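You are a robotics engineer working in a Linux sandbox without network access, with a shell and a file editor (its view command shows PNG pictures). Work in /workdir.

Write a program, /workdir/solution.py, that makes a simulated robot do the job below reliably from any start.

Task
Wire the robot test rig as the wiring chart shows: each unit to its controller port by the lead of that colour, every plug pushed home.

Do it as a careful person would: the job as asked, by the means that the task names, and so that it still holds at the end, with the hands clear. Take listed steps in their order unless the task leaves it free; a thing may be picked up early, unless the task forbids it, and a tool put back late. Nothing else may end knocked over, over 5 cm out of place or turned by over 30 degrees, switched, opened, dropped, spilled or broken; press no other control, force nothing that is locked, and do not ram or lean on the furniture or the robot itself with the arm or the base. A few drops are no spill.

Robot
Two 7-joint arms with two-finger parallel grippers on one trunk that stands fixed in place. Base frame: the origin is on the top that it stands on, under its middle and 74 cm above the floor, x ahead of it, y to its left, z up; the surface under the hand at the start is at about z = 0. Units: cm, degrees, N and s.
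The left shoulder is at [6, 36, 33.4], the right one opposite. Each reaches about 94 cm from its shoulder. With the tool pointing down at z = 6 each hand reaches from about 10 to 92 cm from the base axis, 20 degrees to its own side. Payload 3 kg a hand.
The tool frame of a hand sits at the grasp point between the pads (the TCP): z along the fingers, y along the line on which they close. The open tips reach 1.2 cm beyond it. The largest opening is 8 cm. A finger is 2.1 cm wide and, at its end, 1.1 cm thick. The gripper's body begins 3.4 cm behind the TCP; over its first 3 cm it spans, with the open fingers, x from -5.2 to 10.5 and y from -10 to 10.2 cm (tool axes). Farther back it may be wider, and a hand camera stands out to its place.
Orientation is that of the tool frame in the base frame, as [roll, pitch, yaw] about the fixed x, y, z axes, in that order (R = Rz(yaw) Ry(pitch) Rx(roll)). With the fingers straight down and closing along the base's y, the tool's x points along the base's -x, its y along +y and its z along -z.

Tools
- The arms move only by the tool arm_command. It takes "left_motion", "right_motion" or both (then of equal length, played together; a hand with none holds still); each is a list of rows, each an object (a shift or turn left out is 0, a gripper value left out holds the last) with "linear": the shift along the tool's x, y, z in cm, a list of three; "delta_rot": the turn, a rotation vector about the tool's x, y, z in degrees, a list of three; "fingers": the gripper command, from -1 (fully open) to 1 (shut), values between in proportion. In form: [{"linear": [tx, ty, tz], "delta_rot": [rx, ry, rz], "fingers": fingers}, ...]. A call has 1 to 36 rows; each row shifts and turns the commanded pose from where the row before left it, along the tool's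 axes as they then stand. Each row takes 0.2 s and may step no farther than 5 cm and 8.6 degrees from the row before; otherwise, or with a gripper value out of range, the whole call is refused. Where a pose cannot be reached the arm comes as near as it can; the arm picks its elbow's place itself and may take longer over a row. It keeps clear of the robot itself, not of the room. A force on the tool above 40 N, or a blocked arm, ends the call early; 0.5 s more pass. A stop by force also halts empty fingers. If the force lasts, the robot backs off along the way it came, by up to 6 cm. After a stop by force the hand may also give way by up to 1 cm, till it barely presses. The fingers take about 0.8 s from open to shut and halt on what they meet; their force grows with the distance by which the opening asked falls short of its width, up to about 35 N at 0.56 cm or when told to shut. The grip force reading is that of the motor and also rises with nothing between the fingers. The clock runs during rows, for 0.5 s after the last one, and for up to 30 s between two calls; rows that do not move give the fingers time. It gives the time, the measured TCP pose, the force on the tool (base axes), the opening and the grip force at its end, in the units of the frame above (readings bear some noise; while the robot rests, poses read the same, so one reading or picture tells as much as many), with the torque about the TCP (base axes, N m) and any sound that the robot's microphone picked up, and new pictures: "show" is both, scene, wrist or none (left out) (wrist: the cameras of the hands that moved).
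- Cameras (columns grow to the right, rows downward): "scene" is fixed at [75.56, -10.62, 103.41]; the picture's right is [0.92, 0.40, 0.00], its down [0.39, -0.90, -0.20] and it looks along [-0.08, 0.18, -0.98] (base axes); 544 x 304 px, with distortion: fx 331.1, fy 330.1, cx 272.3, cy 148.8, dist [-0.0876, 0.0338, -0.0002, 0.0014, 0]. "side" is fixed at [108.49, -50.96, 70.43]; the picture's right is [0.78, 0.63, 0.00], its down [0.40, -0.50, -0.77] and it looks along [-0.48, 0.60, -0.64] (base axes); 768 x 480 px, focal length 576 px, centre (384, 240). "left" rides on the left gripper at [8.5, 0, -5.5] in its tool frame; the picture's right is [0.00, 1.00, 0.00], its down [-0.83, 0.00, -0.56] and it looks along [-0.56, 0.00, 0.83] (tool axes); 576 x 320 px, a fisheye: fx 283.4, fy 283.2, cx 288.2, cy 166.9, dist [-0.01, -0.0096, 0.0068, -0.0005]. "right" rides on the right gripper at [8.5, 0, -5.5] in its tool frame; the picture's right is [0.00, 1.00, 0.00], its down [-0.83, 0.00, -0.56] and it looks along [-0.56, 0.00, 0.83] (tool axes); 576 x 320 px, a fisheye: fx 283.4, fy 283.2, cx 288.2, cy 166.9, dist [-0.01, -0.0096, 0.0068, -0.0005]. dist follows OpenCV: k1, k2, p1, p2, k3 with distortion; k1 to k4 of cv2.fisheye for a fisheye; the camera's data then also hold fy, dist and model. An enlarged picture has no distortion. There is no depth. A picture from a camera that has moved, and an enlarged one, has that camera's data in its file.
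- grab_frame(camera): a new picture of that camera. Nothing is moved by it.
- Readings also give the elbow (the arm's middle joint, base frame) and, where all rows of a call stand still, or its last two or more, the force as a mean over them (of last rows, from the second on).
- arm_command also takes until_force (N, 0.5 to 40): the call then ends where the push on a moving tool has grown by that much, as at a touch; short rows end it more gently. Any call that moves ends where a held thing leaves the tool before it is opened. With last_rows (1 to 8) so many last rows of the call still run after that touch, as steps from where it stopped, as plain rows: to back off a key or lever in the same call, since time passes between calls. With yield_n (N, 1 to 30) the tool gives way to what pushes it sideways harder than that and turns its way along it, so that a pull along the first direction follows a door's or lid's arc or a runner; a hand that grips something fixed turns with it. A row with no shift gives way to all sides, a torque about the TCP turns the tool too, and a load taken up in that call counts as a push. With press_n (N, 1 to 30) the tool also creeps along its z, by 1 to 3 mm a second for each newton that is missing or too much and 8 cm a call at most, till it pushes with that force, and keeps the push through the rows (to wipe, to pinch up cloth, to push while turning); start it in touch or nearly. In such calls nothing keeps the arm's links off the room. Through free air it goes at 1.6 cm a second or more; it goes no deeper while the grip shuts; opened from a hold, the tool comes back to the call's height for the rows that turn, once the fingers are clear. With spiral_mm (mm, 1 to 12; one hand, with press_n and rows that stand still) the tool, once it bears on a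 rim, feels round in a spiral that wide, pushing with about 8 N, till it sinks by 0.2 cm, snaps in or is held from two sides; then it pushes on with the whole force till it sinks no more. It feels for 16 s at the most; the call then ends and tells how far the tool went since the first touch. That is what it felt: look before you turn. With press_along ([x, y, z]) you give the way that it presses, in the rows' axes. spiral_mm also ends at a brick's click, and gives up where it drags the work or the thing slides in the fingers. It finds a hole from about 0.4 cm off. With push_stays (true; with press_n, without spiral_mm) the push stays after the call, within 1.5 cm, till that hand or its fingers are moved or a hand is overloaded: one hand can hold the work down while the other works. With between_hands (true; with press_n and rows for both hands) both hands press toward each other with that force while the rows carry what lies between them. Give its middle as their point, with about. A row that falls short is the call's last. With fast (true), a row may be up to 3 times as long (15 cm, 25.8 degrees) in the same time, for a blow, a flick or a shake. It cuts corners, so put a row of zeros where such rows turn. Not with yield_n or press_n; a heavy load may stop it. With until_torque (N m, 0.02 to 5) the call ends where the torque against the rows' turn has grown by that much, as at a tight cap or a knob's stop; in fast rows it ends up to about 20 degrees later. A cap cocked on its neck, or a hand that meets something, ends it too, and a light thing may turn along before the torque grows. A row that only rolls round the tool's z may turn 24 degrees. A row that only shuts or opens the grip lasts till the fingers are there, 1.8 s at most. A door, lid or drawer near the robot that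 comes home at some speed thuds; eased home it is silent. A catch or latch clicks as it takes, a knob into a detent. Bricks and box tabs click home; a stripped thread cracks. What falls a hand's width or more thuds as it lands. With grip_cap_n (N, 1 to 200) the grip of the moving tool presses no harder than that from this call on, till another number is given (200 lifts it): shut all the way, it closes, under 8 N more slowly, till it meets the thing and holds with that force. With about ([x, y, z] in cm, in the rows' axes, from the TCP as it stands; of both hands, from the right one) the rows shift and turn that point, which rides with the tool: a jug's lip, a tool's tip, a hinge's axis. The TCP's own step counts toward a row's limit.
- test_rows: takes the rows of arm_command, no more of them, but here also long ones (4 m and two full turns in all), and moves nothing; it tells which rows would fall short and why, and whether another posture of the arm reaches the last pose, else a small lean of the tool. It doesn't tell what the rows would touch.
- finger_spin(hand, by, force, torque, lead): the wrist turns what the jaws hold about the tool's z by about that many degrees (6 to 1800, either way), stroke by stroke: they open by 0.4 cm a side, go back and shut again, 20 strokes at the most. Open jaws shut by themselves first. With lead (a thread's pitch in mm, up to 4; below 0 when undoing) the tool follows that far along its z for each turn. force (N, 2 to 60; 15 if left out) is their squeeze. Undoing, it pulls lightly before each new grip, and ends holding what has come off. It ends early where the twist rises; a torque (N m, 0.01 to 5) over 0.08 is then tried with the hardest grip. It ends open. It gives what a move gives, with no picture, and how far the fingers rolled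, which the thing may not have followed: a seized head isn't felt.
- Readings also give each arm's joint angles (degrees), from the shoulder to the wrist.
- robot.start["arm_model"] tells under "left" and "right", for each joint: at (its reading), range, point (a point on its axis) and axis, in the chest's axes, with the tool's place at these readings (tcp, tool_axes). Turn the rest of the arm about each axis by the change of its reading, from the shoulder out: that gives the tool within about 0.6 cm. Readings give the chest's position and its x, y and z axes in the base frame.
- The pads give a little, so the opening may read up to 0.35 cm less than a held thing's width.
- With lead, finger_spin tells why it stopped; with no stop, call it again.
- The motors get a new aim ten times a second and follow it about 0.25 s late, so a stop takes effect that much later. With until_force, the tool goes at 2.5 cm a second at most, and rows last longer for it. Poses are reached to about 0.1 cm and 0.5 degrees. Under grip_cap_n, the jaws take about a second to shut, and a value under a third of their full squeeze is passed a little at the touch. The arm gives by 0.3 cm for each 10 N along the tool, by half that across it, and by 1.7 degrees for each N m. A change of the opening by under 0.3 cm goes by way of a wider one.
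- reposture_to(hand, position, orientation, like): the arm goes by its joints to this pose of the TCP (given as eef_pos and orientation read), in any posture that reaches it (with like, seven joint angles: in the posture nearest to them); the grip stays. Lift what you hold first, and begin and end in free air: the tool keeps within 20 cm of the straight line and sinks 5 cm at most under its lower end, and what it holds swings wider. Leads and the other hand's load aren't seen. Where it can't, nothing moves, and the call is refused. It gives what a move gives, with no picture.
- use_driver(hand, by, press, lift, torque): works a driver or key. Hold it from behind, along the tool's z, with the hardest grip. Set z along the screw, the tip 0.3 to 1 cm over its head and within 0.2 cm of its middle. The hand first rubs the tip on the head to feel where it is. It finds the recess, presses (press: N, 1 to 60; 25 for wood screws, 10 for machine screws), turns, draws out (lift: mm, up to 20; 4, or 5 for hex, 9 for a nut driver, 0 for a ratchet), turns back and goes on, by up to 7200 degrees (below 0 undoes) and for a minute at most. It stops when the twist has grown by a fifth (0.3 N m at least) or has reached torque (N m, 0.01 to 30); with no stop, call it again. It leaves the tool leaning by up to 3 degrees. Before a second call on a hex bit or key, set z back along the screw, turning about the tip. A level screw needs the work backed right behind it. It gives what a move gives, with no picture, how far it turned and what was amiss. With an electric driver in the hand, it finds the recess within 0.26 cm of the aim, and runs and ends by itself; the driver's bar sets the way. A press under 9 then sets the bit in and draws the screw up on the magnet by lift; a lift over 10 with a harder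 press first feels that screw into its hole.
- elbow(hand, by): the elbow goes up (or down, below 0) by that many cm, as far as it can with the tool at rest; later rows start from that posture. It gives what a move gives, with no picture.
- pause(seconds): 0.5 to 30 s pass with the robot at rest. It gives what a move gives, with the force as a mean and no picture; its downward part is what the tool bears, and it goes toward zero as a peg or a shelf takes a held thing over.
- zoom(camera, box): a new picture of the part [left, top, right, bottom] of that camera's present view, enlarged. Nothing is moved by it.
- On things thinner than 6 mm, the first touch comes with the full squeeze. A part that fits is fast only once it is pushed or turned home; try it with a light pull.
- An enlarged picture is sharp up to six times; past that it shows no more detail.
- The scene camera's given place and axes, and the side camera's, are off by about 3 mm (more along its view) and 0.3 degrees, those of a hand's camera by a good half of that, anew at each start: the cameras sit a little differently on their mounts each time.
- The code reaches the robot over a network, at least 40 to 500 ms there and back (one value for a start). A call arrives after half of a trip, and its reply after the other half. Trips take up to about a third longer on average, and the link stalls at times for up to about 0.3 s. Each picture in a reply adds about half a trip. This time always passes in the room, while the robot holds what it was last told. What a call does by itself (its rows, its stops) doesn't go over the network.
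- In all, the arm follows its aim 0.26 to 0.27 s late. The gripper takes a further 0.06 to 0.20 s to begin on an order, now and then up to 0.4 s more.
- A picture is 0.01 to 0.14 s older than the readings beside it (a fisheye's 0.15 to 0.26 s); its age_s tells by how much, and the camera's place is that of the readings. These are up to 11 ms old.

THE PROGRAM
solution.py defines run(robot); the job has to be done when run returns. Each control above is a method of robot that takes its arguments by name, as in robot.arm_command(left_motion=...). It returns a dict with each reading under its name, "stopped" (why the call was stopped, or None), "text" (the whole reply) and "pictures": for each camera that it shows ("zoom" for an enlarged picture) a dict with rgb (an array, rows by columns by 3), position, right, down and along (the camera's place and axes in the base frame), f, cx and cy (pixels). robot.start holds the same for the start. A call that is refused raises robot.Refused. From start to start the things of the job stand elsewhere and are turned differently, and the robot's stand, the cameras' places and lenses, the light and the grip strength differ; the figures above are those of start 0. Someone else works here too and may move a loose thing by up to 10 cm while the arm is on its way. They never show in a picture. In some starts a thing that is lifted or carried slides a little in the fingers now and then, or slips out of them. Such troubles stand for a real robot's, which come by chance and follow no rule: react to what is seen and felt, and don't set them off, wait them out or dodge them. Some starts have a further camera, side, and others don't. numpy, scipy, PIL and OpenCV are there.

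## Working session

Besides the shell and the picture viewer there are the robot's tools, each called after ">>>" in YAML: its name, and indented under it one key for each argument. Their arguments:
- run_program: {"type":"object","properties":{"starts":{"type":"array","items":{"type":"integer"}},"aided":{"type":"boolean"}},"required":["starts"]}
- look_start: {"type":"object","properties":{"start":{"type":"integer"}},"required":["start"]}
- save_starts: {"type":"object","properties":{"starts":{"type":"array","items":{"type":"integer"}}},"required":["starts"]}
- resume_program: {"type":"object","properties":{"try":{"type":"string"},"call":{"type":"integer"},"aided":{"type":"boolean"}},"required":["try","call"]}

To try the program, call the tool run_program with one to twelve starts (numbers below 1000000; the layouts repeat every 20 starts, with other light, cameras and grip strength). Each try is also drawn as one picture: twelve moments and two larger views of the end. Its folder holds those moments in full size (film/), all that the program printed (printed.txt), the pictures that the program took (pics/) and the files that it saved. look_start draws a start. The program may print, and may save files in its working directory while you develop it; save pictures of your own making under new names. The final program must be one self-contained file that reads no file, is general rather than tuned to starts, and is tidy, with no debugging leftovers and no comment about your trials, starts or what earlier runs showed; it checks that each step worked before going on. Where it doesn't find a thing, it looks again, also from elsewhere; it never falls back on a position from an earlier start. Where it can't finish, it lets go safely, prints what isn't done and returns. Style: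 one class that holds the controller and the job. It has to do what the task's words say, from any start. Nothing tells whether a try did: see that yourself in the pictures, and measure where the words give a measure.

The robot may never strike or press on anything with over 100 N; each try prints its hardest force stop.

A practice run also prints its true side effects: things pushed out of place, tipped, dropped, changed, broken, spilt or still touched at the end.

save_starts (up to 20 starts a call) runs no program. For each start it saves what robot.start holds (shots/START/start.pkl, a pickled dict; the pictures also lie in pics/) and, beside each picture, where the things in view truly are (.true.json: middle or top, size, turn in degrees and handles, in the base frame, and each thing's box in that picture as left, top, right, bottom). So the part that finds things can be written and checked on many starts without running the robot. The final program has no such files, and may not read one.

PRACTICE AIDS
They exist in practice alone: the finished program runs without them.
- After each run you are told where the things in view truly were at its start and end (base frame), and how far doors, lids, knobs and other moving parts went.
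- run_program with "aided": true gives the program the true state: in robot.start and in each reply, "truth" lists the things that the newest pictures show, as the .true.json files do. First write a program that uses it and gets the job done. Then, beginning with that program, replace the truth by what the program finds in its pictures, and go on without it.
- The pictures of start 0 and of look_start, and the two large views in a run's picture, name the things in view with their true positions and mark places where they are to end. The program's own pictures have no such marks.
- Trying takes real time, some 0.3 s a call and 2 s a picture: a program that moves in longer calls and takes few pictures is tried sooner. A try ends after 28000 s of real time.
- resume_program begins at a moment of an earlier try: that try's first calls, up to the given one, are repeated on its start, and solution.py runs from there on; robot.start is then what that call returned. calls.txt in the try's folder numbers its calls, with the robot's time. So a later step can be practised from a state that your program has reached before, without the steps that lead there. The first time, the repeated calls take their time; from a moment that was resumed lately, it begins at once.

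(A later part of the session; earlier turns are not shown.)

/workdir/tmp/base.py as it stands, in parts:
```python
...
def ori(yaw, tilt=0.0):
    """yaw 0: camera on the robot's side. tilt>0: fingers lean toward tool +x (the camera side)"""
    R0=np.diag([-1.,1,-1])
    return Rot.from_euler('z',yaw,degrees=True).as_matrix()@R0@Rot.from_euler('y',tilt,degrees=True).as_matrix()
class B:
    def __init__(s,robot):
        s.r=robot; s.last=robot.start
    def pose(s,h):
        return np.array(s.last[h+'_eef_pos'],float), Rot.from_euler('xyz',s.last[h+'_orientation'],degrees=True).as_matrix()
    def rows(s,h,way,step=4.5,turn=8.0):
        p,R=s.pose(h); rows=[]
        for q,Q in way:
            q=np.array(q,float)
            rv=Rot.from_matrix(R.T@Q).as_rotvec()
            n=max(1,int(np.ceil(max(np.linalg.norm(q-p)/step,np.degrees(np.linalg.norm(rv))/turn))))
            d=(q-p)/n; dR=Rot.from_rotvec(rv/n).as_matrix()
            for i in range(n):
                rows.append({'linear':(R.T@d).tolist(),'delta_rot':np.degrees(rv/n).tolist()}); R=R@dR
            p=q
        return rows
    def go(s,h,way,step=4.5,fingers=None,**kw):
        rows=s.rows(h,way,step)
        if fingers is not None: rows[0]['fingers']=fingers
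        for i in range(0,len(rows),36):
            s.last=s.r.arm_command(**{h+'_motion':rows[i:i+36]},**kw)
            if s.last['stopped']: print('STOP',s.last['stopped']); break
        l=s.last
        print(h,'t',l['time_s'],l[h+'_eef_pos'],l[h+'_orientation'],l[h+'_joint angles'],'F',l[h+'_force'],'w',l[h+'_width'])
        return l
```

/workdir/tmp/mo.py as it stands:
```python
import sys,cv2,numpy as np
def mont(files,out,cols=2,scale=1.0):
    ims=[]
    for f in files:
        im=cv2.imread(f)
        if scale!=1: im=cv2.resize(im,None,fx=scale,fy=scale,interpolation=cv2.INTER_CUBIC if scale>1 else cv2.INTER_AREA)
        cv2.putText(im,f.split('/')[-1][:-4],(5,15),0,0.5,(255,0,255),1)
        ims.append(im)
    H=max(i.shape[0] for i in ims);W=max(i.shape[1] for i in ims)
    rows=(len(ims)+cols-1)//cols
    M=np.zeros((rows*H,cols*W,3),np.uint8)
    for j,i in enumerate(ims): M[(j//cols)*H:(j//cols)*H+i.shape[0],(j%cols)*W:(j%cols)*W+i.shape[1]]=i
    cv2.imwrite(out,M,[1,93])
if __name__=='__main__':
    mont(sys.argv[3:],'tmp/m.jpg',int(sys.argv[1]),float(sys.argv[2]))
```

>>> run_program:
  starts: [0]
  aided: true

```text
start 0: the program ran to its end; ended at 56 s after 41 calls; force stops 1, the hardest at 43 N; side effects: none; picture: runs/004_start0/film.png
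truly, at the start (base frame, cm): red lead middle [68.6, 10.0, 0.3]; red plug middle [58.3, 6.7, 0.7], turned 94.0 degrees; red plug middle [57.1, 12.6, 0.7], turned 87.0 degrees; yellow lead middle [64.8, -23.8, 0.3]; yellow plug middle [54.2, -19.5, 0.7], turned 58.0 degrees; yellow plug middle [57.8, -15.2, 0.7], turned 53.0 degrees; blue lead middle [61.0, 13.4, 0.4]; blue plug middle [52.5, 5.8, 0.6], turned 114.0 degrees; blue plug middle [48.6, 13.8, 0.6], turned 97.0 degrees; white lead middle [66.4, -7.0, 0.3]; white plug middle [55.1, -4.9, 0.7], turned 65.0 degrees; white plug middle [57.6, 0.4, 0.7], turned 65.0 degrees; green lead middle [67.6, 34.4, 0.3]; green plug middle [57.5, 29.6, 0.7], turned 101.0 degrees; green plug middle [56.4, 35.3, 0.7], turned 101.0 degrees; purple lead middle [65.1, -29.5, 0.4]
truly, at the end (base frame, cm): red lead middle [68.6, 10.0, 0.3]; red plug middle [58.3, 6.7, 0.7], turned 94.0 degrees; red plug middle [57.1, 12.6, 0.7], turned 87.0 degrees; yellow lead middle [64.8, -23.8, 0.3]; yellow plug middle [54.2, -19.5, 0.7], turned 58.0 degrees; yellow plug middle [57.8, -15.2, 0.7], turned 53.0 degrees; blue lead middle [61.0, 13.4, 0.4]; blue plug middle [52.5, 5.8, 0.6], turned 114.0 degrees; blue plug middle [48.6, 13.8, 0.6], turned 97.0 degrees; white lead middle [59.5, -4.0, 0.8]; white plug middle [50.2, -5.9, 0.7], turned 76.0 degrees; white plug middle [47.1, -3.1, 2.8], turned 90.0 degrees; green lead middle [67.6, 34.4, 0.3]; green plug middle [57.5, 29.6, 0.7], turned 101.0 degrees; green plug middle [56.4, 35.3, 0.7], turned 101.0 degrees; purple lead middle [65.1, -29.5, 0.4]
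179.6, 15.5, 0.3] [5.4, 37.9, 30.0, 118.4, -15.1, 42.4, -135.8] F [3.4, -14.3, 6.7] w 1.15
     [-0.1, 0.17, 0.37] []
right t 45.8 [48.24, -3.03, 3.5] [-180.0, 15.0, 0.0] [5.3, 37.7, 29.9, 118.9, -15.1, 41.4, -135.6] F [3.7, -18.5, 5.8] w 1.15
     [-0.16, 0.14, 0.53] []
right t 47.2 [48.2, -3.01, 3.5] [-180.0, 14.5, -0.1] [5.4, 37.5, 29.8, 119.4, -15.4, 40.8, -135.2] F [12.4, -20.8, 2.4] w 1.15
     [-0.16, -0.03, 0.56] []
right t 48.5 [47.93, -3.0, 3.43] [-179.9, 14.8, -0.1] [5.3, 37.5, 30.0, 119.6, -15.3, 40.7, -135.2] F [17.1, -25.6, 1.0] w 1.17
     [-0.15, -0.17, 0.59] []
right t 49.9 [47.69, -2.99, 3.44] [179.9, 14.7, -0.2] [5.4, 37.2, 30.0, 120.0, -15.4, 40.6, -134.8] F [20.1, -31.2, 1.5] w 1.17
     [-0.19, -0.23, 0.71] ['heard: snap']
STOP stopped in row 2 (right hand): the force on the tool passed its limit at 43 N (the readings are from after the stop); the commanded pose is now the measured one
right t 51.0 [47.58, -3.09, 3.49] [179.8, 14.7, -0.2] [5.3, 37.0, 30.1, 120.3, -15.4, 40.6, -134.8] F [-2.2, -3.1, 2.4] w 1.17
     [-0.05, 0.01, 0.07] []
   truth [([50.3, -5.9, 0.7], 76.0, 90, [0.0, 1.4]), ([47.1, -3.1, 2.7], 90.0, 92, [1.9, 3.5])]
time_s: 51.0
left_eef_pos: [54.91, 44.88, 32.08]
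left_orientation: [-180.0, 0.0, 180.0]
left_force: [-0.2, -0.2, -0.4]
left_wrist_torque: [0.01, 0.02, 0.01]
left_width: 7.96
left_finger_force: 0.0
left_joint angles: [-23.3, -8.0, 12.6, 129.4, 2.1, 58.5, -11.8]
left_elbow: [10.08, 35.73, 65.98]
right_eef_pos: [47.58, -3.09, 3.49]
right_orientation: [179.8, 14.7, -0.2]
right_force: [-2.2, -3.1, 2.4]
right_wrist_torque: [-0.05, 0.01, 0.07]
right_width: 1.17
right_finger_force: 34.7
right_joint angles: [5.3, 37.0, 30.1, 120.3, -15.4, 40.6, -134.8]
right_elbow: [30.53, -29.7, 54.26]
right joints allow a turn about the tool's z of: [300.0, -100.0]
chest position: [0.0, 0.01, 33.41]
chest axes: [[1.0, 0.0001, 0.0], [-0.0001, 1.0, 0.0], [0.0, 0.0, 1.0]]
stops so far: 1, the hardest at 43 N
stopped in row 2 (right hand): the force on the tool passed its limit at 43 N (the readings are from after the stop); the commanded pose is now the measured one
right t 53.6 [47.62, -2.96, 3.47] [-179.8, 14.8, 0.0] [5.1, 37.2, 30.3, 120.2, -15.2, 40.4, -135.1] F [0.7, -0.1, -0.3] w 2.24
right t 54.8 [50.53, -3.18, 9.4] [180.0, 15.1, -0.1] [1.9, 32.6, 33.4, 116.2, -12.0, 49.3, -138.1] F [-0.2, -0.2, -0.3] w 2.24
   truth [([50.2, -5.9, 0.7], 76.0, 90, [0.0, 1.4]), ([47.1, -3.1, 2.8], 90.0, 91, [2.0, 3.5])]
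real 100.26908922195435
```

```bash
cd /workdir; R=$(ls -d runs/*|tail -1); ls $R/pics/*.png | xargs -n1 basename | tr '\n' ' '; python3 tmp/mo.py 4 0.6 $(ls $R/pics/*zoom.png)
```

```text
000_left.png 000_right.png 000_scene.png 000_side.png 010_right.png 013_zoom.png 016_zoom.png 017_zoom.png 019_zoom.png 020_zoom.png 021_right.png 021_scene.png 022_right.png 023_zoom.png 024_zoom.png 027_zoom.png 028_zoom.png 043_zoom.png 044_zoom.png 047_right.png 047_scene.png 048_zoom.png 049_side.png 
```

View /workdir/tmp/m.jpg

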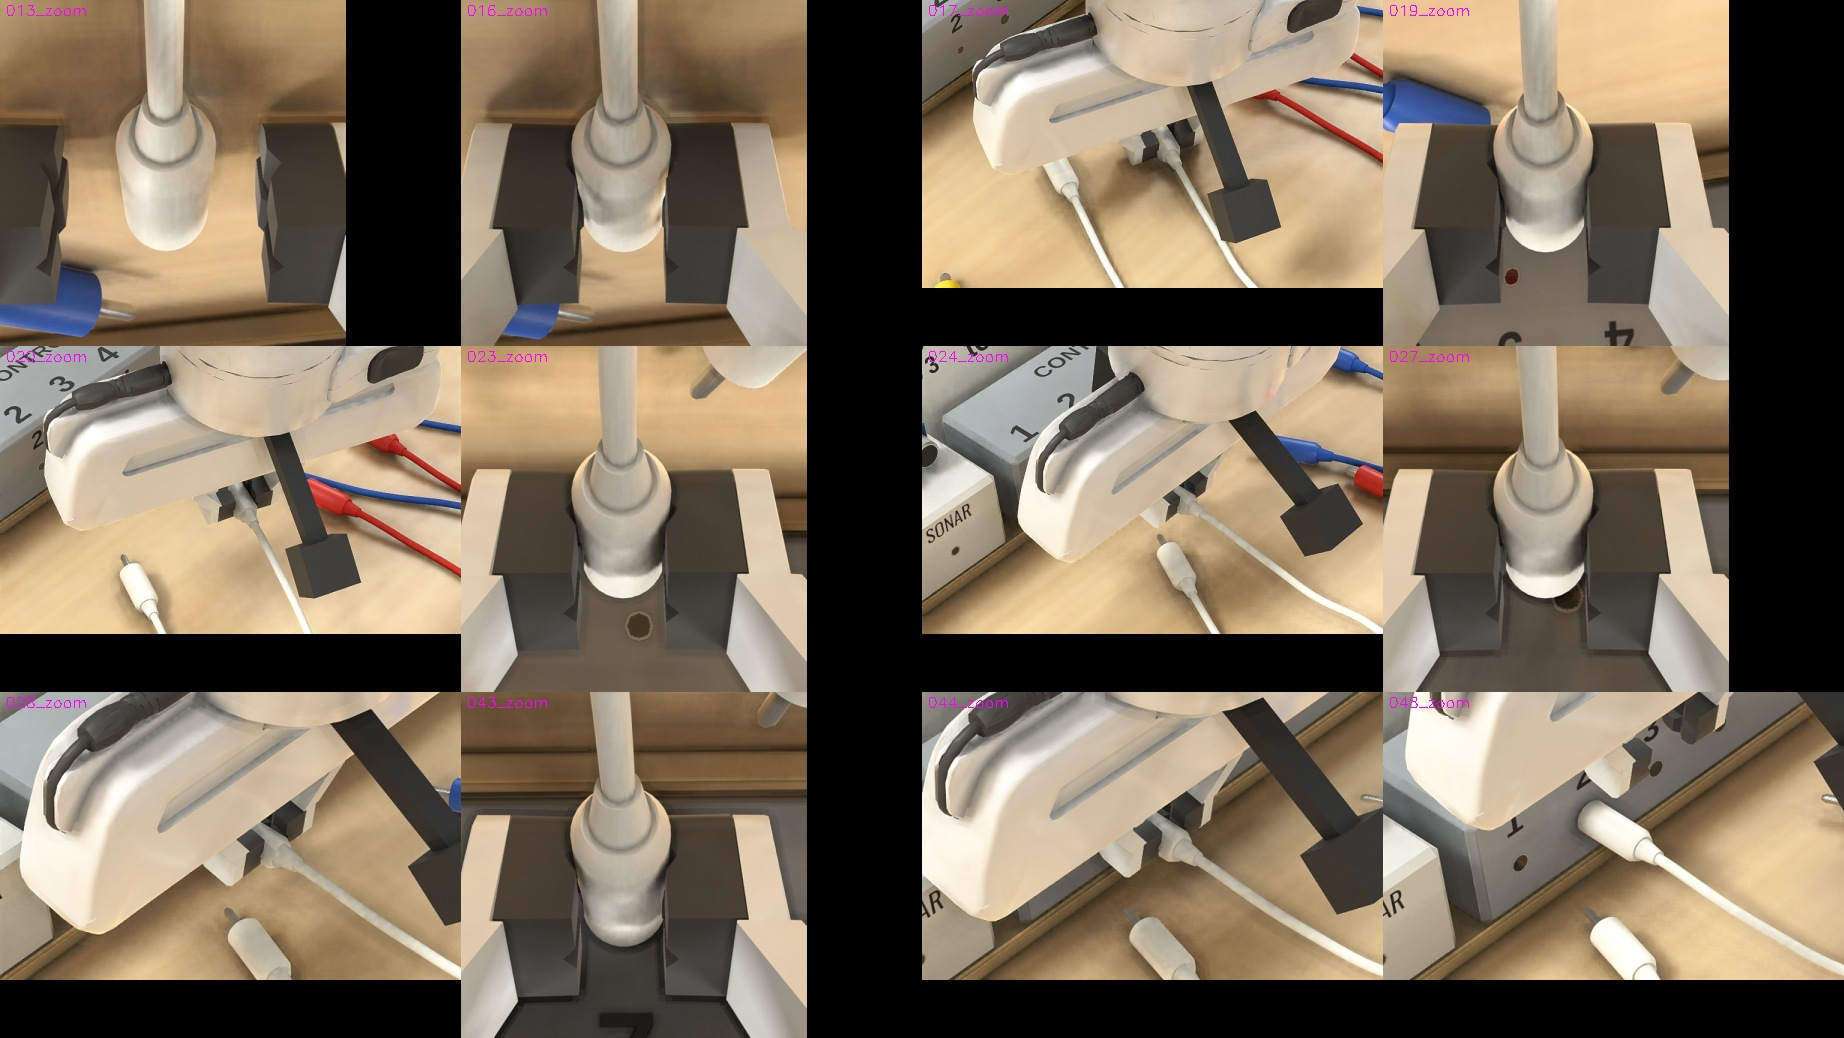

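```bash
cd /workdir; R=$(ls -d runs/*|tail -1); grep -v -E '^(left_|chest|right_elbow|right_joint)' $R/printed.txt | cut -c1-220 | sed -E 's/\[[-0-9., ]{38,}\] F/F/' | head -90
```

```text
<class 'list'> [{'name': 'red lead', 'centre': [68.6, 10.0, 0.3], 'corners': [[75.4, 12.7, 0.2], [59.2, 12.5, 0.7], [60.4, 6.8, 0.7], [75.6, 8.7, 0.2]], 'top_z': 0.7}, {'name': 'red plug', 'centre': [58.3, 6.7, 0.7], 'si
left t 2.1 [54.92, 44.87, 32.1] [-179.9, 0.0, 179.9] F [-0.5, 0.1, -1.1] w 7.96
right t 7.7 [51.95, -10.98, 3.03] [179.9, 0.2, 0.2] F [0.5, 0.3, 0.2] w 2.8
STOP stopped in row 21 (right hand): the force on the tool changed by as much as was asked; the commanded pose now lies on the row's line, as far along as the tool got
right t 12.7 [51.95, -11.02, 1.2] [180.0, -0.2, 0.0] F [-0.2, 0.0, 1.6] w 2.8
time_s: 12.7
right_eef_pos: [51.95, -11.02, 1.2]
right_orientation: [180.0, -0.2, 0.0]
right_force: [-0.2, 0.0, 1.6]
right_wrist_torque: [-0.02, 0.03, -0.02]
right_width: 2.8
right_finger_force: 0.0
right joints allow a turn about the tool's z of: [310.0, -100.0]
stopped in row 21 (right hand): the force on the tool changed by as much as was asked; the commanded pose now lies on the row's line, as far along as the tool got
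right t 13.9 [52.0, -10.98, 3.0] [179.9, 14.8, -0.4] F [-0.5, -0.3, -0.1] w 2.8
STOP stopped in row 19 (right hand): the force on the tool changed by as much as was asked; the commanded pose now lies on the row's line, as far along as the tool got
right t 18.5 [52.0, -10.97, 1.44] [179.9, 14.9, -0.4] F [0.2, 0.0, -0.1] w 2.8
right t 20.2 [57.97, 0.21, 4.1] [179.9, 15.3, -24.7] F [-0.2, 0.4, -0.2] w 2.8
right t 21.4 [58.06, 0.28, 4.19] [-179.9, 15.2, -25.1] F [0.0, -0.1, 0.5] w 2.8
right t 23.0 [58.0, 0.1, 1.44] [180.0, 14.6, -25.0] F [-2.4, -0.4, 4.8] w 2.85
right t 24.0 [58.09, 0.23, 1.43] [180.0, 15.2, -25.0] F [-5.7, -3.1, 11.2] w 2.8
right t 25.8 [58.1, 0.12, 1.44] [-180.0, 14.9, -25.1] F [-3.4, -5.3, 14.8] w 1.15
time_s: 25.8
right_eef_pos: [58.1, 0.12, 1.44]
right_orientation: [-180.0, 14.9, -25.1]
right_force: [-3.4, -5.3, 14.8]
right_wrist_torque: [-0.1, 0.0, -0.05]
right_width: 1.15
right_finger_force: 34.6
right joints allow a turn about the tool's z of: [270.0, -110.0]
   truth [([55.1, -4.9, 0.7], 65.0, 90, [0.0, 1.3]), ([57.6, 0.4, 0.6], 65.0, 90, [0.0, 1.3])]
right t 28.4 [57.96, 0.19, 5.48] [180.0, 15.2, -25.0] F [-0.3, 0.1, 0.0] w 1.15
   truth [([55.0, -4.9, 0.7], 64.0, 90, [-0.1, 1.4]), ([57.4, 0.4, 4.7], 65.0, 90, [4.0, 5.4])]
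right t 30.7 [53.16, -2.8, 4.45] [179.7, 14.9, 0.2] F [-0.1, 0.7, 0.4] w 1.15
right t 31.9 [52.13, -2.85, 3.6] [-179.9, 15.1, 0.2] F [-0.3, 0.3, 0.3] w 1.15
   truth [([53.9, -5.0, 0.7], 66.0, 90, [0.0, 1.4]), ([51.6, -2.8, 2.8], 90.0, 90, [2.2, 3.5])]
right t 34.1 [49.56, -2.97, 3.59] [-179.8, 15.0, -0.3] F [0.2, 0.4, -0.5] w 1.15
right t 35.0 [49.45, -2.75, 3.47] [-179.8, 15.1, 0.2] F [-0.8, -0.5, -0.4] w 1.15
   truth [([51.8, -5.4, 0.7], 72.0, 90, [0.0, 1.4]), ([48.9, -2.7, 2.7], 90.0, 90, [2.0, 3.4])]
right t 37.2 [49.34, -2.78, 3.48] [179.7, 14.9, 0.1] F [0.4, 0.2, -0.4] w 1.15
     [0.03, 0.01, 0.01] []
right t 38.6 [49.1, -2.91, 3.48] [-179.8, 15.1, -0.3] F [0.1, -0.4, -1.0] w 1.15
     [0.0, -0.03, -0.02] []
right t 40.0 [49.05, -2.86, 3.58] [179.7, 14.8, 0.1] F [3.6, -2.6, -0.2] w 1.15
     [0.0, -0.07, 0.04] []
right t 41.4 [49.02, -2.88, 3.61] [-179.7, 14.4, 0.0] F [13.1, -0.8, -1.4] w 1.15
     [0.0, -0.11, -0.01] []
right t 43.0 [48.27, -3.05, 3.54] [179.7, 15.4, 0.3] F [7.1, -9.5, 5.7] w 1.15
     [-0.11, 0.06, 0.26] []
right t 44.4 [48.24, -3.03, 3.53] [179.6, 15.5, 0.3] F [3.4, -14.3, 6.7] w 1.15
     [-0.1, 0.17, 0.37] []
right t 45.8 [48.24, -3.03, 3.5] [-180.0, 15.0, 0.0] F [3.7, -18.5, 5.8] w 1.15
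     [-0.16, 0.14, 0.53] []
right t 47.2 [48.2, -3.01, 3.5] [-180.0, 14.5, -0.1] F [12.4, -20.8, 2.4] w 1.15
     [-0.16, -0.03, 0.56] []
right t 48.5 [47.93, -3.0, 3.43] [-179.9, 14.8, -0.1] F [17.1, -25.6, 1.0] w 1.17
     [-0.15, -0.17, 0.59] []
right t 49.9 [47.69, -2.99, 3.44] [179.9, 14.7, -0.2] F [20.1, -31.2, 1.5] w 1.17
     [-0.19, -0.23, 0.71] ['heard: snap']
STOP stopped in row 2 (right hand): the force on the tool passed its limit at 43 N (the readings are from after the stop); the commanded pose is now the measured one
right t 51.0 [47.58, -3.09, 3.49] [179.8, 14.7, -0.2] F [-2.2, -3.1, 2.4] w 1.17
     [-0.05, 0.01, 0.07] []
   truth [([50.3, -5.9, 0.7], 76.0, 90, [0.0, 1.4]), ([47.1, -3.1, 2.7], 90.0, 92, [1.9, 3.5])]
time_s: 51.0
right_eef_pos: [47.58, -3.09, 3.49]
right_orientation: [179.8, 14.7, -0.2]
right_force: [-2.2, -3.1, 2.4]
right_wrist_torque: [-0.05, 0.01, 0.07]
right_width: 1.17
right_finger_force: 34.7
right joints allow a turn about the tool's z of: [300.0, -100.0]
stops so far: 1, the hardest at 43 N
stopped in row 2 (right hand): the force on the tool passed its limit at 43 N (the readings are from after the stop); the commanded pose is now the measured one
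right t 53.6 [47.62, -2.96, 3.47] [-179.8, 14.8, 0.0] F [0.7, -0.1, -0.3] w 2.24
right t 54.8 [50.53, -3.18, 9.4] [180.0, 15.1, -0.1] F [-0.2, -0.2, -0.3] w 2.24
   truth [([50.2, -5.9, 0.7], 76.0, 90, [0.0, 1.4]), ([47.1, -3.1, 2.8], 90.0, 91, [2.0, 3.5])]
real 100.26908922195435
```

```bash
cd /workdir; python3 - <<'E'
s=open('tmp/base.py').read()
s=s.replace("s.r=robot; s.last=robot.start","s.r=robot; s.last=robot.start; s.cmd={h:s.pose(h) for h in ('left','right')}")
s=s.replace("p,R=s.pose(h); rows=[]","p,R=s.cmd[h]; rows=[]")
s=s.replace("            if s.last['stopped']: print('STOP',s.last['stopped']); break\n","            if s.last['stopped']: print('STOP',s.last['stopped']); break\n        s.cmd[h]=s.pose(h) if s.last['stopped'] else (np.array(way[-1][0],float),way[-1][1])\n")
s=s.replace("""print(h,'t',l['time_s'],l[h+'_eef_pos'],l[h+'_orientation'],l[h+'_joint angles'],'F',l[h+'_force'],'w',l[h+'_width'])""","""p,R=s.pose(h); print(h,'t',l['time_s'],l[h+'_eef_pos'],'err',(p-way[-1][0]).round(2),np.degrees(Rot.from_matrix(R@way[-1][1].T).as_rotvec()).round(1),'F',l[h+'_force'],'w',l[h+'_width'])""")
open('tmp/base.py','w').write(s)
E
cp tmp/base.py solution.py; cat tmp/cam.py >> solution.py; cat >> solution.py <<'E'
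def plugs(r,name):
    return [(t['centre'],t['yaw'],t['tilt']) for t in r.get('truth',[]) if t['name']==name+' plug']
def run(robot):
    b=B(robot); t0=time.time()
    def side(name):
        r=robot.grab_frame(camera='side'); print('   truth',plugs(r,name))
    def pick(h,c,yaw):
        a=np.radians(yaw-90);u=np.array([np.cos(a),np.sin(a),0])
        g=np.array([*c,0])+0.4*u; g[2]=1.5; R=ori(90+yaw,-15)
        b.go(h,[(g+[0,0,4],R)],fingers=0.3); b.go(h,[(g,R)],step=1); b.go(h,[(g,R)],fingers=1); return g,R
    b.go('left',[([45,55,32],ori(0))])
    b.go('right',[([60,-10,25],ori(90)),([55,-5,15],ori(180,0))],fingers=0.3)
    g,R=pick('right',(55.1,-4.9),65)
    for z in (10,18,26,34,42):
        b.go('right',[([g[0],g[1],z],R)],step=2); side('white')
    R=ori(180,-15)
    b.go('right',[([64,-4,38],R)],step=2); side('white')
    b.go('right',[([64,-4,28],R)],step=2); side('white')
    b.go('right',[([58,-4,16],R)],step=2); side('white')
    b.go('right',[([52,-4,4],R)],step=2); side('white')
    b.go('right',[([55,10,5],R)],step=2); side('white')
    b.go('right',[([55,22,5],R)],step=2); side('white')
    b.go('right',[([55,30,5],R)],step=2); side('white')
    for d in (0.05,0.05,0.05,-0.05,-0.1,0.2):
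        p,_=b.cmd['right']; b.go('right',[(p+[0,d,0],R)]*2)
    print('real',time.time()-t0)
E
```

```text
(no output)
```

>>> run_program:
  starts: [0,20]
  aided: true

```text
start 0: the program ran to its end; ended at 47 s after 35 calls; force stops 0; side effects: rig white lead a is still touched; rig chart is still touched; picture: runs/005_start0/film.png
truly, at the start (base frame, cm): red lead middle [68.6, 10.0, 0.3]; red plug middle [58.3, 6.7, 0.7], turned 94.0 degrees; red plug middle [57.1, 12.6, 0.7], turned 87.0 degrees; yellow lead middle [64.8, -23.8, 0.3]; yellow plug middle [54.2, -19.5, 0.7], turned 58.0 degrees; yellow plug middle [57.8, -15.2, 0.7], turned 53.0 degrees; blue lead middle [61.0, 13.4, 0.4]; blue plug middle [52.5, 5.8, 0.6], turned 114.0 degrees; blue plug middle [48.6, 13.8, 0.6], turned 97.0 degrees; white lead middle [66.4, -7.0, 0.3]; white plug middle [55.1, -4.9, 0.7], turned 65.0 degrees; white plug middle [57.6, 0.4, 0.7], turned 65.0 degrees; green lead middle [67.6, 34.4, 0.3]; green plug middle [57.5, 29.6, 0.7], turned 101.0 degrees; green plug middle [56.4, 35.3, 0.7], turned 101.0 degrees; purple lead middle [65.1, -29.5, 0.4]
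truly, at the end (base frame, cm): red lead middle [68.6, 10.1, 0.3]; red plug middle [58.3, 6.7, 0.7], turned 94.0 degrees; red plug middle [57.1, 12.6, 0.7], turned 87.0 degrees; yellow lead middle [64.8, -23.8, 0.3]; yellow plug middle [54.2, -19.5, 0.7], turned 57.0 degrees; yellow plug middle [57.7, -15.2, 0.7], turned 53.0 degrees; blue lead middle [61.0, 13.4, 0.4]; blue plug middle [52.5, 5.8, 0.6], turned 114.0 degrees; blue plug middle [48.6, 13.8, 0.6], turned 97.0 degrees; white lead middle [64.0, 10.7, 2.3]; white plug middle [55.1, 23.0, 5.2], turned 90.0 degrees; white plug middle [59.1, -6.0, 0.7], turned -23.0 degrees; green lead middle [67.6, 34.4, 0.3]; green plug middle [57.5, 29.6, 0.7], turned 101.0 degrees; green plug middle [56.4, 35.3, 0.7], turned 101.0 degrees; purple lead middle [65.1, -29.5, 0.4]
90), ([57.6, 1.4, 1.0], -27.0, 70)]
right t 21.1 [55.48, -4.98, 33.96] err [ 0.02  0.09 -0.04] [ 0.1 -0.   0.1] F [0.2, -0.4, -0.2] w 1.15
   truth [([55.1, -4.8, 33.2], 65.0, 90), ([60.1, -1.2, 2.1], -65.0, 35)]
right t 23.0 [55.3, -4.99, 41.87] err [-0.16  0.08 -0.13] [ 0.1 -0.   0.1] F [0.9, 0.0, -0.6] w 1.15
   truth [([54.9, -4.8, 41.1], 65.0, 90), ([63.9, -11.2, 6.1], -114.0, 5)]
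right t 25.2 [63.86, -4.1, 37.85] err [-0.14 -0.1  -0.15] [0. 0. 0.] F [-0.4, -0.4, 0.5] w 1.15
   truth [([63.4, -4.1, 37.1], 90.0, 90), ([66.4, -6.7, 2.4], -71.0, 19)]
right t 27.4 [63.96, -3.99, 27.92] err [-0.04  0.01 -0.08] [-0.  -0.1 -0.1] F [-0.2, -0.4, -0.3] w 1.15
   truth [([63.5, -4.0, 27.1], 90.0, 90), ([68.7, -5.3, 1.4], -30.0, 57)]
right t 29.9 [58.0, -3.99, 16.03] err [0.   0.01 0.03] [-0.  -0.1 -0.1] F [-1.0, 0.3, 0.3] w 1.15
   truth [([57.6, -4.0, 15.3], 90.0, 90), ([65.0, -6.7, 1.0], 140.0, 71)]
right t 32.5 [52.17, -4.08, 3.98] err [ 0.17 -0.08 -0.02] [-0.  -0.1 -0.1] F [0.5, -0.3, 0.7] w 1.15
   truth [([51.7, -4.1, 3.2], 90.0, 90), ([60.5, -13.5, 0.7], 170.0, 90)]
right t 35.4 [55.04, 10.08, 4.88] err [ 0.04  0.08 -0.12] [-0.1  0.  -0.1] F [0.1, -0.2, -0.8] w 1.15
   truth [([54.6, 10.1, 4.1], 90.0, 90), ([60.8, -8.5, 0.7], 165.0, 90)]
right t 37.8 [55.08, 22.04, 4.96] err [ 0.08  0.04 -0.04] [-0.1 -0.1 -0.1] F [0.5, 0.7, -0.4] w 1.15
   truth [([54.6, 22.0, 4.1], 90.0, 90), ([59.1, -6.5, 0.7], -20.0, 92)]
right t 39.3 [55.17, 23.11, 5.33] err [ 0.17 -6.89  0.33] [ 0.2 -0.3 -0.2] F [0.3, -0.4, 0.8] w 1.15
   truth [([54.8, 23.1, 4.5], 90.0, 90), ([59.0, -6.2, 0.7], -23.0, 93)]
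STOP stopped in row 2 (right hand): the arm was blocked (upper arm on something outside); the commanded pose is now the measured one
right t 40.8 [55.38, 23.2, 5.87] err [ 0.38 -6.85  0.87] [ 0.6 -0.5 -0.3] F [0.8, -0.5, -1.0] w 1.15
right t 42.1 [55.3, 23.1, 5.85] err [-0.08 -0.15 -0.02] [ 0.1 -0.4 -0.2] F [0.4, -0.1, 0.5] w 1.15
right t 43.6 [55.3, 23.11, 5.85] err [-0.08 -0.19 -0.02] [ 0.1 -0.4 -0.2] F [-1.4, -0.2, 0.9] w 1.15
right t 45.0 [55.3, 23.11, 5.85] err [-0.08 -0.14 -0.02] [ 0.1 -0.4 -0.2] F [0.4, 0.5, -0.2] w 1.15
right t 46.2 [55.21, 22.98, 5.79] err [-0.17 -0.17 -0.08] [ 0.1 -0.4 -0.2] F [0.4, 0.0, -1.0] w 1.15
STOP stopped in row 2 (right hand): the arm was blocked (upper arm on something outside); the commanded pose is now the measured one
right t 47.3 [55.55, 22.99, 5.98] err [ 0.17 -0.36  0.11] [ 0.3 -0.5 -0.4] F [0.1, 0.2, -0.7] w 1.15
real 100.01208209991455

start 20: the program ran to its end; ended at 39 s after 35 calls; force stops 0; side effects: rig white lead a is still touched; picture: runs/005_start20/film.png
truly, at the start (base frame, cm): red lead middle [68.6, 10.0, 0.3]; red plug middle [58.3, 6.7, 0.7], turned 94.0 degrees; red plug middle [57.1, 12.6, 0.7], turned 87.0 degrees; yellow lead middle [64.8, -23.8, 0.3]; yellow plug middle [54.2, -19.5, 0.7], turned 58.0 degrees; yellow plug middle [57.8, -15.2, 0.7], turned 53.0 degrees; blue lead middle [61.0, 13.4, 0.4]; blue plug middle [52.5, 5.8, 0.6], turned 114.0 degrees; blue plug middle [48.6, 13.8, 0.6], turned 97.0 degrees; white lead middle [66.4, -7.0, 0.3]; white plug middle [55.1, -4.9, 0.7], turned 65.0 degrees; white plug middle [57.6, 0.4, 0.7], turned 65.0 degrees; green lead middle [67.6, 34.4, 0.3]; green plug middle [57.5, 29.6, 0.7], turned 101.0 degrees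; green plug middle [56.4, 35.3, 0.7], turned 101.0 degrees; purple lead middle [65.1, -29.5, 0.4]
truly, at the end (base frame, cm): red lead middle [68.6, 10.1, 0.3]; red plug middle [58.3, 6.7, 0.7], turned 95.0 degrees; red plug middle [57.1, 12.6, 0.7], turned 87.0 degrees; yellow lead middle [64.8, -23.8, 0.3]; yellow plug middle [54.2, -19.5, 0.7], turned 58.0 degrees; yellow plug middle [57.8, -15.2, 0.7], turned 53.0 degrees; blue lead middle [61.0, 13.4, 0.4]; blue plug middle [52.5, 5.8, 0.6], turned 114.0 degrees; blue plug middle [48.6, 13.8, 0.6], turned 97.0 degrees; white lead middle [63.4, 10.9, 1.9]; white plug middle [54.3, 23.1, 4.2], turned 90.0 degrees; white plug middle [58.6, -5.9, 0.7], turned -24.0 degrees; green lead middle [67.6, 34.4, 0.3]; green plug middle [57.5, 29.6, 0.7], turned 101.0 degrees; green plug middle [56.4, 35.3, 0.7], turned 101.0 degrees; purple lead middle [65.1, -29.5, 0.4]
05, 26.16] err [-0.09  0.02  0.16] [ 0.1  0.2 -0.1] F [0.5, -0.5, -0.6] w 1.15
   truth [([54.7, -4.7, 24.9], 65.0, 90), ([57.4, 1.4, 1.0], -25.0, 69)]
right t 18.3 [55.47, -5.03, 34.01] err [0.01 0.04 0.01] [ 0.1  0.2 -0.1] F [-0.3, -0.3, -0.2] w 1.15
   truth [([54.8, -4.7, 32.7], 65.0, 90), ([57.3, 1.3, 1.9], -74.0, 42)]
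right t 19.8 [55.37, -4.93, 42.02] err [-0.09  0.14  0.02] [ 0.   0.1 -0. ] F [0.2, 0.0, -0.5] w 1.15
   truth [([54.7, -4.6, 40.8], 65.0, 90), ([65.7, -13.4, 6.4], -115.0, 12)]
right t 21.5 [63.89, -4.1, 37.89] err [-0.11 -0.1  -0.11] [-0.  -0.  -0.2] F [-0.3, -0.1, -0.8] w 1.15
   truth [([63.2, -4.1, 36.6], 90.0, 90), ([66.3, -8.3, 2.3], -67.0, 22)]
right t 23.2 [64.02, -4.03, 27.91] err [ 0.02 -0.03 -0.09] [-0.  -0.1 -0.3] F [0.6, 0.6, -0.1] w 1.15
   truth [([63.3, -4.0, 26.6], 90.0, 90), ([67.5, -7.1, 1.3], -22.0, 62)]
right t 25.3 [57.95, -3.92, 16.0] err [-0.05  0.08  0.  ] [-0.  -0.1 -0.3] F [-0.5, 0.3, -0.1] w 1.15
   truth [([57.2, -3.9, 14.7], 90.0, 90), ([59.9, -12.1, 0.7], 157.0, 90)]
right t 27.4 [51.95, -3.96, 3.75] err [-0.05  0.04 -0.25] [-0.  -0.1 -0.3] F [0.3, -0.1, -1.0] w 1.15
   truth [([51.2, -4.0, 2.5], 90.0, 90), ([60.1, -12.4, 0.7], 172.0, 90)]
right t 29.7 [54.96, 9.99, 4.92] err [-0.04 -0.01 -0.08] [-0.1 -0.   0.2] F [-0.1, -0.5, 0.3] w 1.15
   truth [([54.3, 10.0, 3.6], 90.0, 90), ([60.4, -8.4, 0.7], 163.0, 90)]
right t 31.6 [54.94, 22.06, 4.84] err [-0.06  0.06 -0.16] [-0.1 -0.   0.2] F [-0.7, -1.3, 0.1] w 1.15
   truth [([54.2, 22.1, 3.5], 90.0, 90), ([58.7, -6.2, 0.7], -20.0, 91)]
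right t 32.5 [55.03, 23.17, 5.16] err [ 0.03 -6.83  0.16] [ 0.2 -0.3  0. ] F [0.3, -0.3, -0.4] w 1.15
   truth [([54.3, 23.2, 3.9], 90.0, 90), ([58.5, -6.0, 0.7], -24.0, 93)]
STOP stopped in row 2 (right hand): the arm was blocked (upper arm on something outside); the commanded pose is now the measured one
right t 33.6 [55.32, 23.22, 5.76] err [ 0.32 -6.83  0.76] [ 0.5 -0.6 -0. ] F [0.1, 0.1, -0.1] w 1.15
right t 35.1 [55.28, 23.17, 5.94] err [-0.04 -0.1   0.18] [ 0.3 -0.4 -0.1] F [-0.3, -0.5, 0.3] w 1.15
right t 36.1 [55.23, 23.22, 5.96] err [-0.09 -0.1   0.2 ] [ 0.3 -0.4 -0.1] F [-0.1, -0.1, 0.6] w 1.15
right t 37.0 [55.12, 23.08, 5.45] err [-0.2  -0.19 -0.31] [ 0.1 -0.2 -0. ] F [0.6, -0.6, -0.8] w 1.15
right t 38.0 [55.04, 22.96, 5.54] err [-0.28 -0.21 -0.22] [ 0.1 -0.2 -0. ] F [-1.2, -1.0, 0.7] w 1.15
right t 39.0 [55.01, 23.12, 5.5] err [-0.31 -0.25 -0.26] [ 0.1 -0.2 -0. ] F [-0.7, 0.3, -0.2] w 1.15
real 94.51068139076233
```

```bash
cd /workdir; R=$(ls -d runs/*start0|tail -1); cat $R/printed.txt; python3 tmp/mo.py 3 0.7 $(ls $R/pics/*side.png | tail -12)
```

```text
left t 3.3 [45.04, 54.91, 32.03] err [ 0.04 -0.09  0.03] [-0.  0. -0.] F [-0.4, 0.2, -1.1] w 7.96
right t 8.8 [55.0, -4.97, 15.05] err [0.   0.03 0.05] [-0.1 -0.   0.4] F [0.7, 0.2, 0.2] w 2.8
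right t 10.4 [55.56, -5.11, 5.44] err [ 0.1  -0.04 -0.06] [0.3 0.1 0. ] F [0.0, 0.1, 1.3] w 2.8
right t 12.0 [55.49, -5.03, 1.43] err [ 0.03  0.04 -0.07] [0.2 0.  0.2] F [0.1, -0.6, 1.2] w 2.8
right t 13.4 [55.45, -5.03, 1.43] err [-0.01  0.04 -0.07] [ 0.1 -0.   0.1] F [0.8, 0.0, -0.1] w 1.15
right t 15.2 [55.44, -5.08, 10.0] err [-0.02 -0.01  0.  ] [ 0.2 -0.1  0. ] F [0.3, -0.5, -0.2] w 1.15
   truth [([55.1, -4.9, 9.2], 65.0, 90), ([57.7, 0.7, 0.7], 64.0, 90)]
right t 17.1 [55.43, -5.09, 17.85] err [-0.03 -0.02 -0.15] [ 0.1 -0.   0.1] F [0.4, 0.6, -0.3] w 1.15
   truth [([55.1, -4.9, 17.1], 65.0, 90), ([57.7, 1.1, 0.7], 49.0, 89)]
right t 19.0 [55.44, -5.22, 26.03] err [-0.02 -0.15  0.03] [ 0.1 -0.   0.1] F [0.3, 1.2, -0.3] w 1.15
   truth [([55.1, -5.0, 25.2], 65.0, 90), ([57.6, 1.4, 1.0], -27.0, 70)]
right t 21.1 [55.48, -4.98, 33.96] err [ 0.02  0.09 -0.04] [ 0.1 -0.   0.1] F [0.2, -0.4, -0.2] w 1.15
   truth [([55.1, -4.8, 33.2], 65.0, 90), ([60.1, -1.2, 2.1], -65.0, 35)]
right t 23.0 [55.3, -4.99, 41.87] err [-0.16  0.08 -0.13] [ 0.1 -0.   0.1] F [0.9, 0.0, -0.6] w 1.15
   truth [([54.9, -4.8, 41.1], 65.0, 90), ([63.9, -11.2, 6.1], -114.0, 5)]
right t 25.2 [63.86, -4.1, 37.85] err [-0.14 -0.1  -0.15] [0. 0. 0.] F [-0.4, -0.4, 0.5] w 1.15
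   truth [([63.4, -4.1, 37.1], 90.0, 90), ([66.4, -6.7, 2.4], -71.0, 19)]
right t 27.4 [63.96, -3.99, 27.92] err [-0.04  0.01 -0.08] [-0.  -0.1 -0.1] F [-0.2, -0.4, -0.3] w 1.15
   truth [([63.5, -4.0, 27.1], 90.0, 90), ([68.7, -5.3, 1.4], -30.0, 57)]
right t 29.9 [58.0, -3.99, 16.03] err [0.   0.01 0.03] [-0.  -0.1 -0.1] F [-1.0, 0.3, 0.3] w 1.15
   truth [([57.6, -4.0, 15.3], 90.0, 90), ([65.0, -6.7, 1.0], 140.0, 71)]
right t 32.5 [52.17, -4.08, 3.98] err [ 0.17 -0.08 -0.02] [-0.  -0.1 -0.1] F [0.5, -0.3, 0.7] w 1.15
   truth [([51.7, -4.1, 3.2], 90.0, 90), ([60.5, -13.5, 0.7], 170.0, 90)]
right t 35.4 [55.04, 10.08, 4.88] err [ 0.04  0.08 -0.12] [-0.1  0.  -0.1] F [0.1, -0.2, -0.8] w 1.15
   truth [([54.6, 10.1, 4.1], 90.0, 90), ([60.8, -8.5, 0.7], 165.0, 90)]
right t 37.8 [55.08, 22.04, 4.96] err [ 0.08  0.04 -0.04] [-0.1 -0.1 -0.1] F [0.5, 0.7, -0.4] w 1.15
   truth [([54.6, 22.0, 4.1], 90.0, 90), ([59.1, -6.5, 0.7], -20.0, 92)]
right t 39.3 [55.17, 23.11, 5.33] err [ 0.17 -6.89  0.33] [ 0.2 -0.3 -0.2] F [0.3, -0.4, 0.8] w 1.15
   truth [([54.8, 23.1, 4.5], 90.0, 90), ([59.0, -6.2, 0.7], -23.0, 93)]
STOP stopped in row 2 (right hand): the arm was blocked (upper arm on something outside); the commanded pose is now the measured one
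right t 40.8 [55.38, 23.2, 5.87] err [ 0.38 -6.85  0.87] [ 0.6 -0.5 -0.3] F [0.8, -0.5, -1.0] w 1.15
right t 42.1 [55.3, 23.1, 5.85] err [-0.08 -0.15 -0.02] [ 0.1 -0.4 -0.2] F [0.4, -0.1, 0.5] w 1.15
right t 43.6 [55.3, 23.11, 5.85] err [-0.08 -0.19 -0.02] [ 0.1 -0.4 -0.2] F [-1.4, -0.2, 0.9] w 1.15
right t 45.0 [55.3, 23.11, 5.85] err [-0.08 -0.14 -0.02] [ 0.1 -0.4 -0.2] F [0.4, 0.5, -0.2] w 1.15
right t 46.2 [55.21, 22.98, 5.79] err [-0.17 -0.17 -0.08] [ 0.1 -0.4 -0.2] F [0.4, 0.0, -1.0] w 1.15
STOP stopped in row 2 (right hand): the arm was blocked (upper arm on something outside); the commanded pose is now the measured one
right t 47.3 [55.55, 22.99, 5.98] err [ 0.17 -0.36  0.11] [ 0.3 -0.5 -0.4] F [0.1, 0.2, -0.7] w 1.15
real 100.01208209991455
```

View /workdir/tmp/m.jpg

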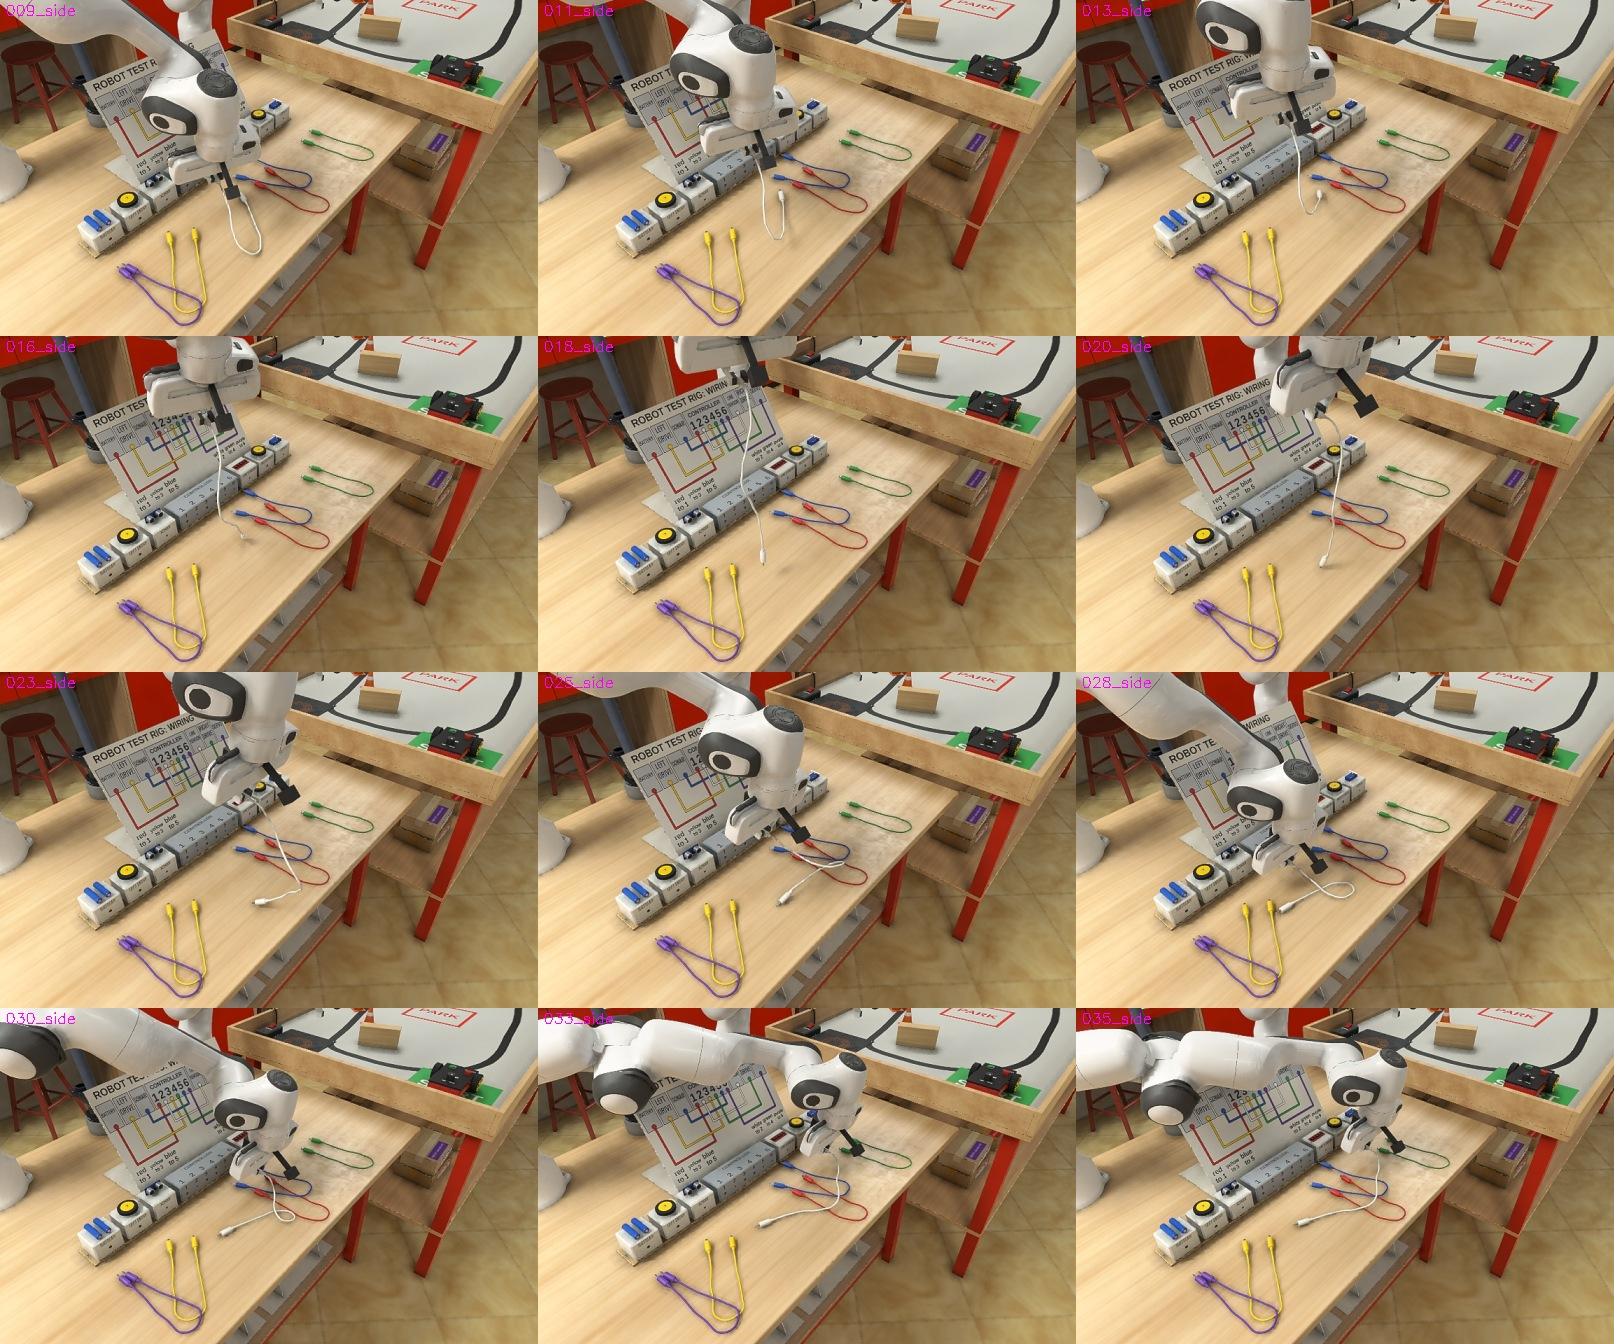

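```bash
cd /workdir; cat > tmp/base2.py <<'E'
import numpy as np, cv2, pickle, time, json
from scipy.spatial.transform import Rotation as Rot
def ori(phi, tilt=0.0):
    return Rot.from_euler('z',phi+180,degrees=True).as_matrix()@np.diag([-1.,1,-1])@Rot.from_euler('y',-tilt,degrees=True).as_matrix()
class B:
    """poses are [x,y,z,phi,tilt]; phi 0: camera on the far side; tilt>0 fingers point away from the camera"""
    def __init__(s,robot):
        s.r=robot; s.last=robot.start; s.log=open('log.txt','w'); s.pics=[]
        s.q={h:np.array([*s.last[h+'_eef_pos'],180 if h=='left' else -180,0.]) for h in ('left','right')}
        s.cmd={h:s.pose(h) for h in s.q}
    def say(s,*a): print(*a,file=s.log,flush=True)
    def pose(s,h):
        return np.array(s.last[h+'_eef_pos'],float), Rot.from_euler('xyz',s.last[h+'_orientation'],degrees=True).as_matrix()
    def go(s,step=4.5,still=0,fingers=None,left=None,right=None,**kw):
        T={h:np.array(t,float) for h,t in (('left',left),('right',right)) if t is not None}
        n=max(1,*[int(np.ceil(max(np.linalg.norm((t-s.q[h])[:3])/step,np.linalg.norm((t-s.q[h])[3:])/7.5))) for h,t in T.items()])
        rows={}
        for h,t in T.items():
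            p,R=s.cmd[h]; rows[h]=[]
            for i in range(1,n+1+still):
                q=s.q[h]+(t-s.q[h])*min(i/n,1); Q=ori(*q[3:])
                rows[h].append({'linear':(R.T@(q[:3]-p)).tolist(),'delta_rot':np.degrees(Rot.from_matrix(R.T@Q).as_rotvec()).tolist()}); p,R=q[:3],Q
            if fingers is not None: rows[h][0]['fingers']=fingers
            s.cmd[h]=(p,R); s.q[h]=t
        for i in range(0,n+still,36):
            k=dict(kw)
            if i+36<n+still: k.pop('show',None)
            s.last=s.r.arm_command(**{h+'_motion':rows[h][i:i+36] for h in T},**k)
            if s.last['stopped']:
                s.say('STOP',s.last['stopped'])
                for h in T: s.cmd[h]=s.pose(h); s.q[h][:3]=s.cmd[h][0]
                break
        l=s.last
        for h in T: s.say(h,l['time_s'],l[h+'_eef_pos'],l[h+'_orientation'],'q',l[h+'_joint angles'],'elbow',l[h+'_elbow'],'F',l[h+'_force'],'w',l[h+'_width'],[x for x in l['text'].split('\n') if 'heard' in x])
        return l
E
cp tmp/base2.py solution.py; cat >> solution.py <<'E'
def run(robot):
    b=B(robot)
    b.go(left=[62,28,30,0,-5],right=[62,-14,30,0,-5],still=2,show='wrist')
    for h in ('left','right'): robot.zoom(camera=h,box=[130,0,446,260])
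    b.go(left=[58,48,32,0,0],right=[66,0,36,0,25],still=2)
    robot.grab_frame(camera='right')
    robot.zoom(camera='right',box=[130,0,446,320])
E
```

```text
(no output)
```

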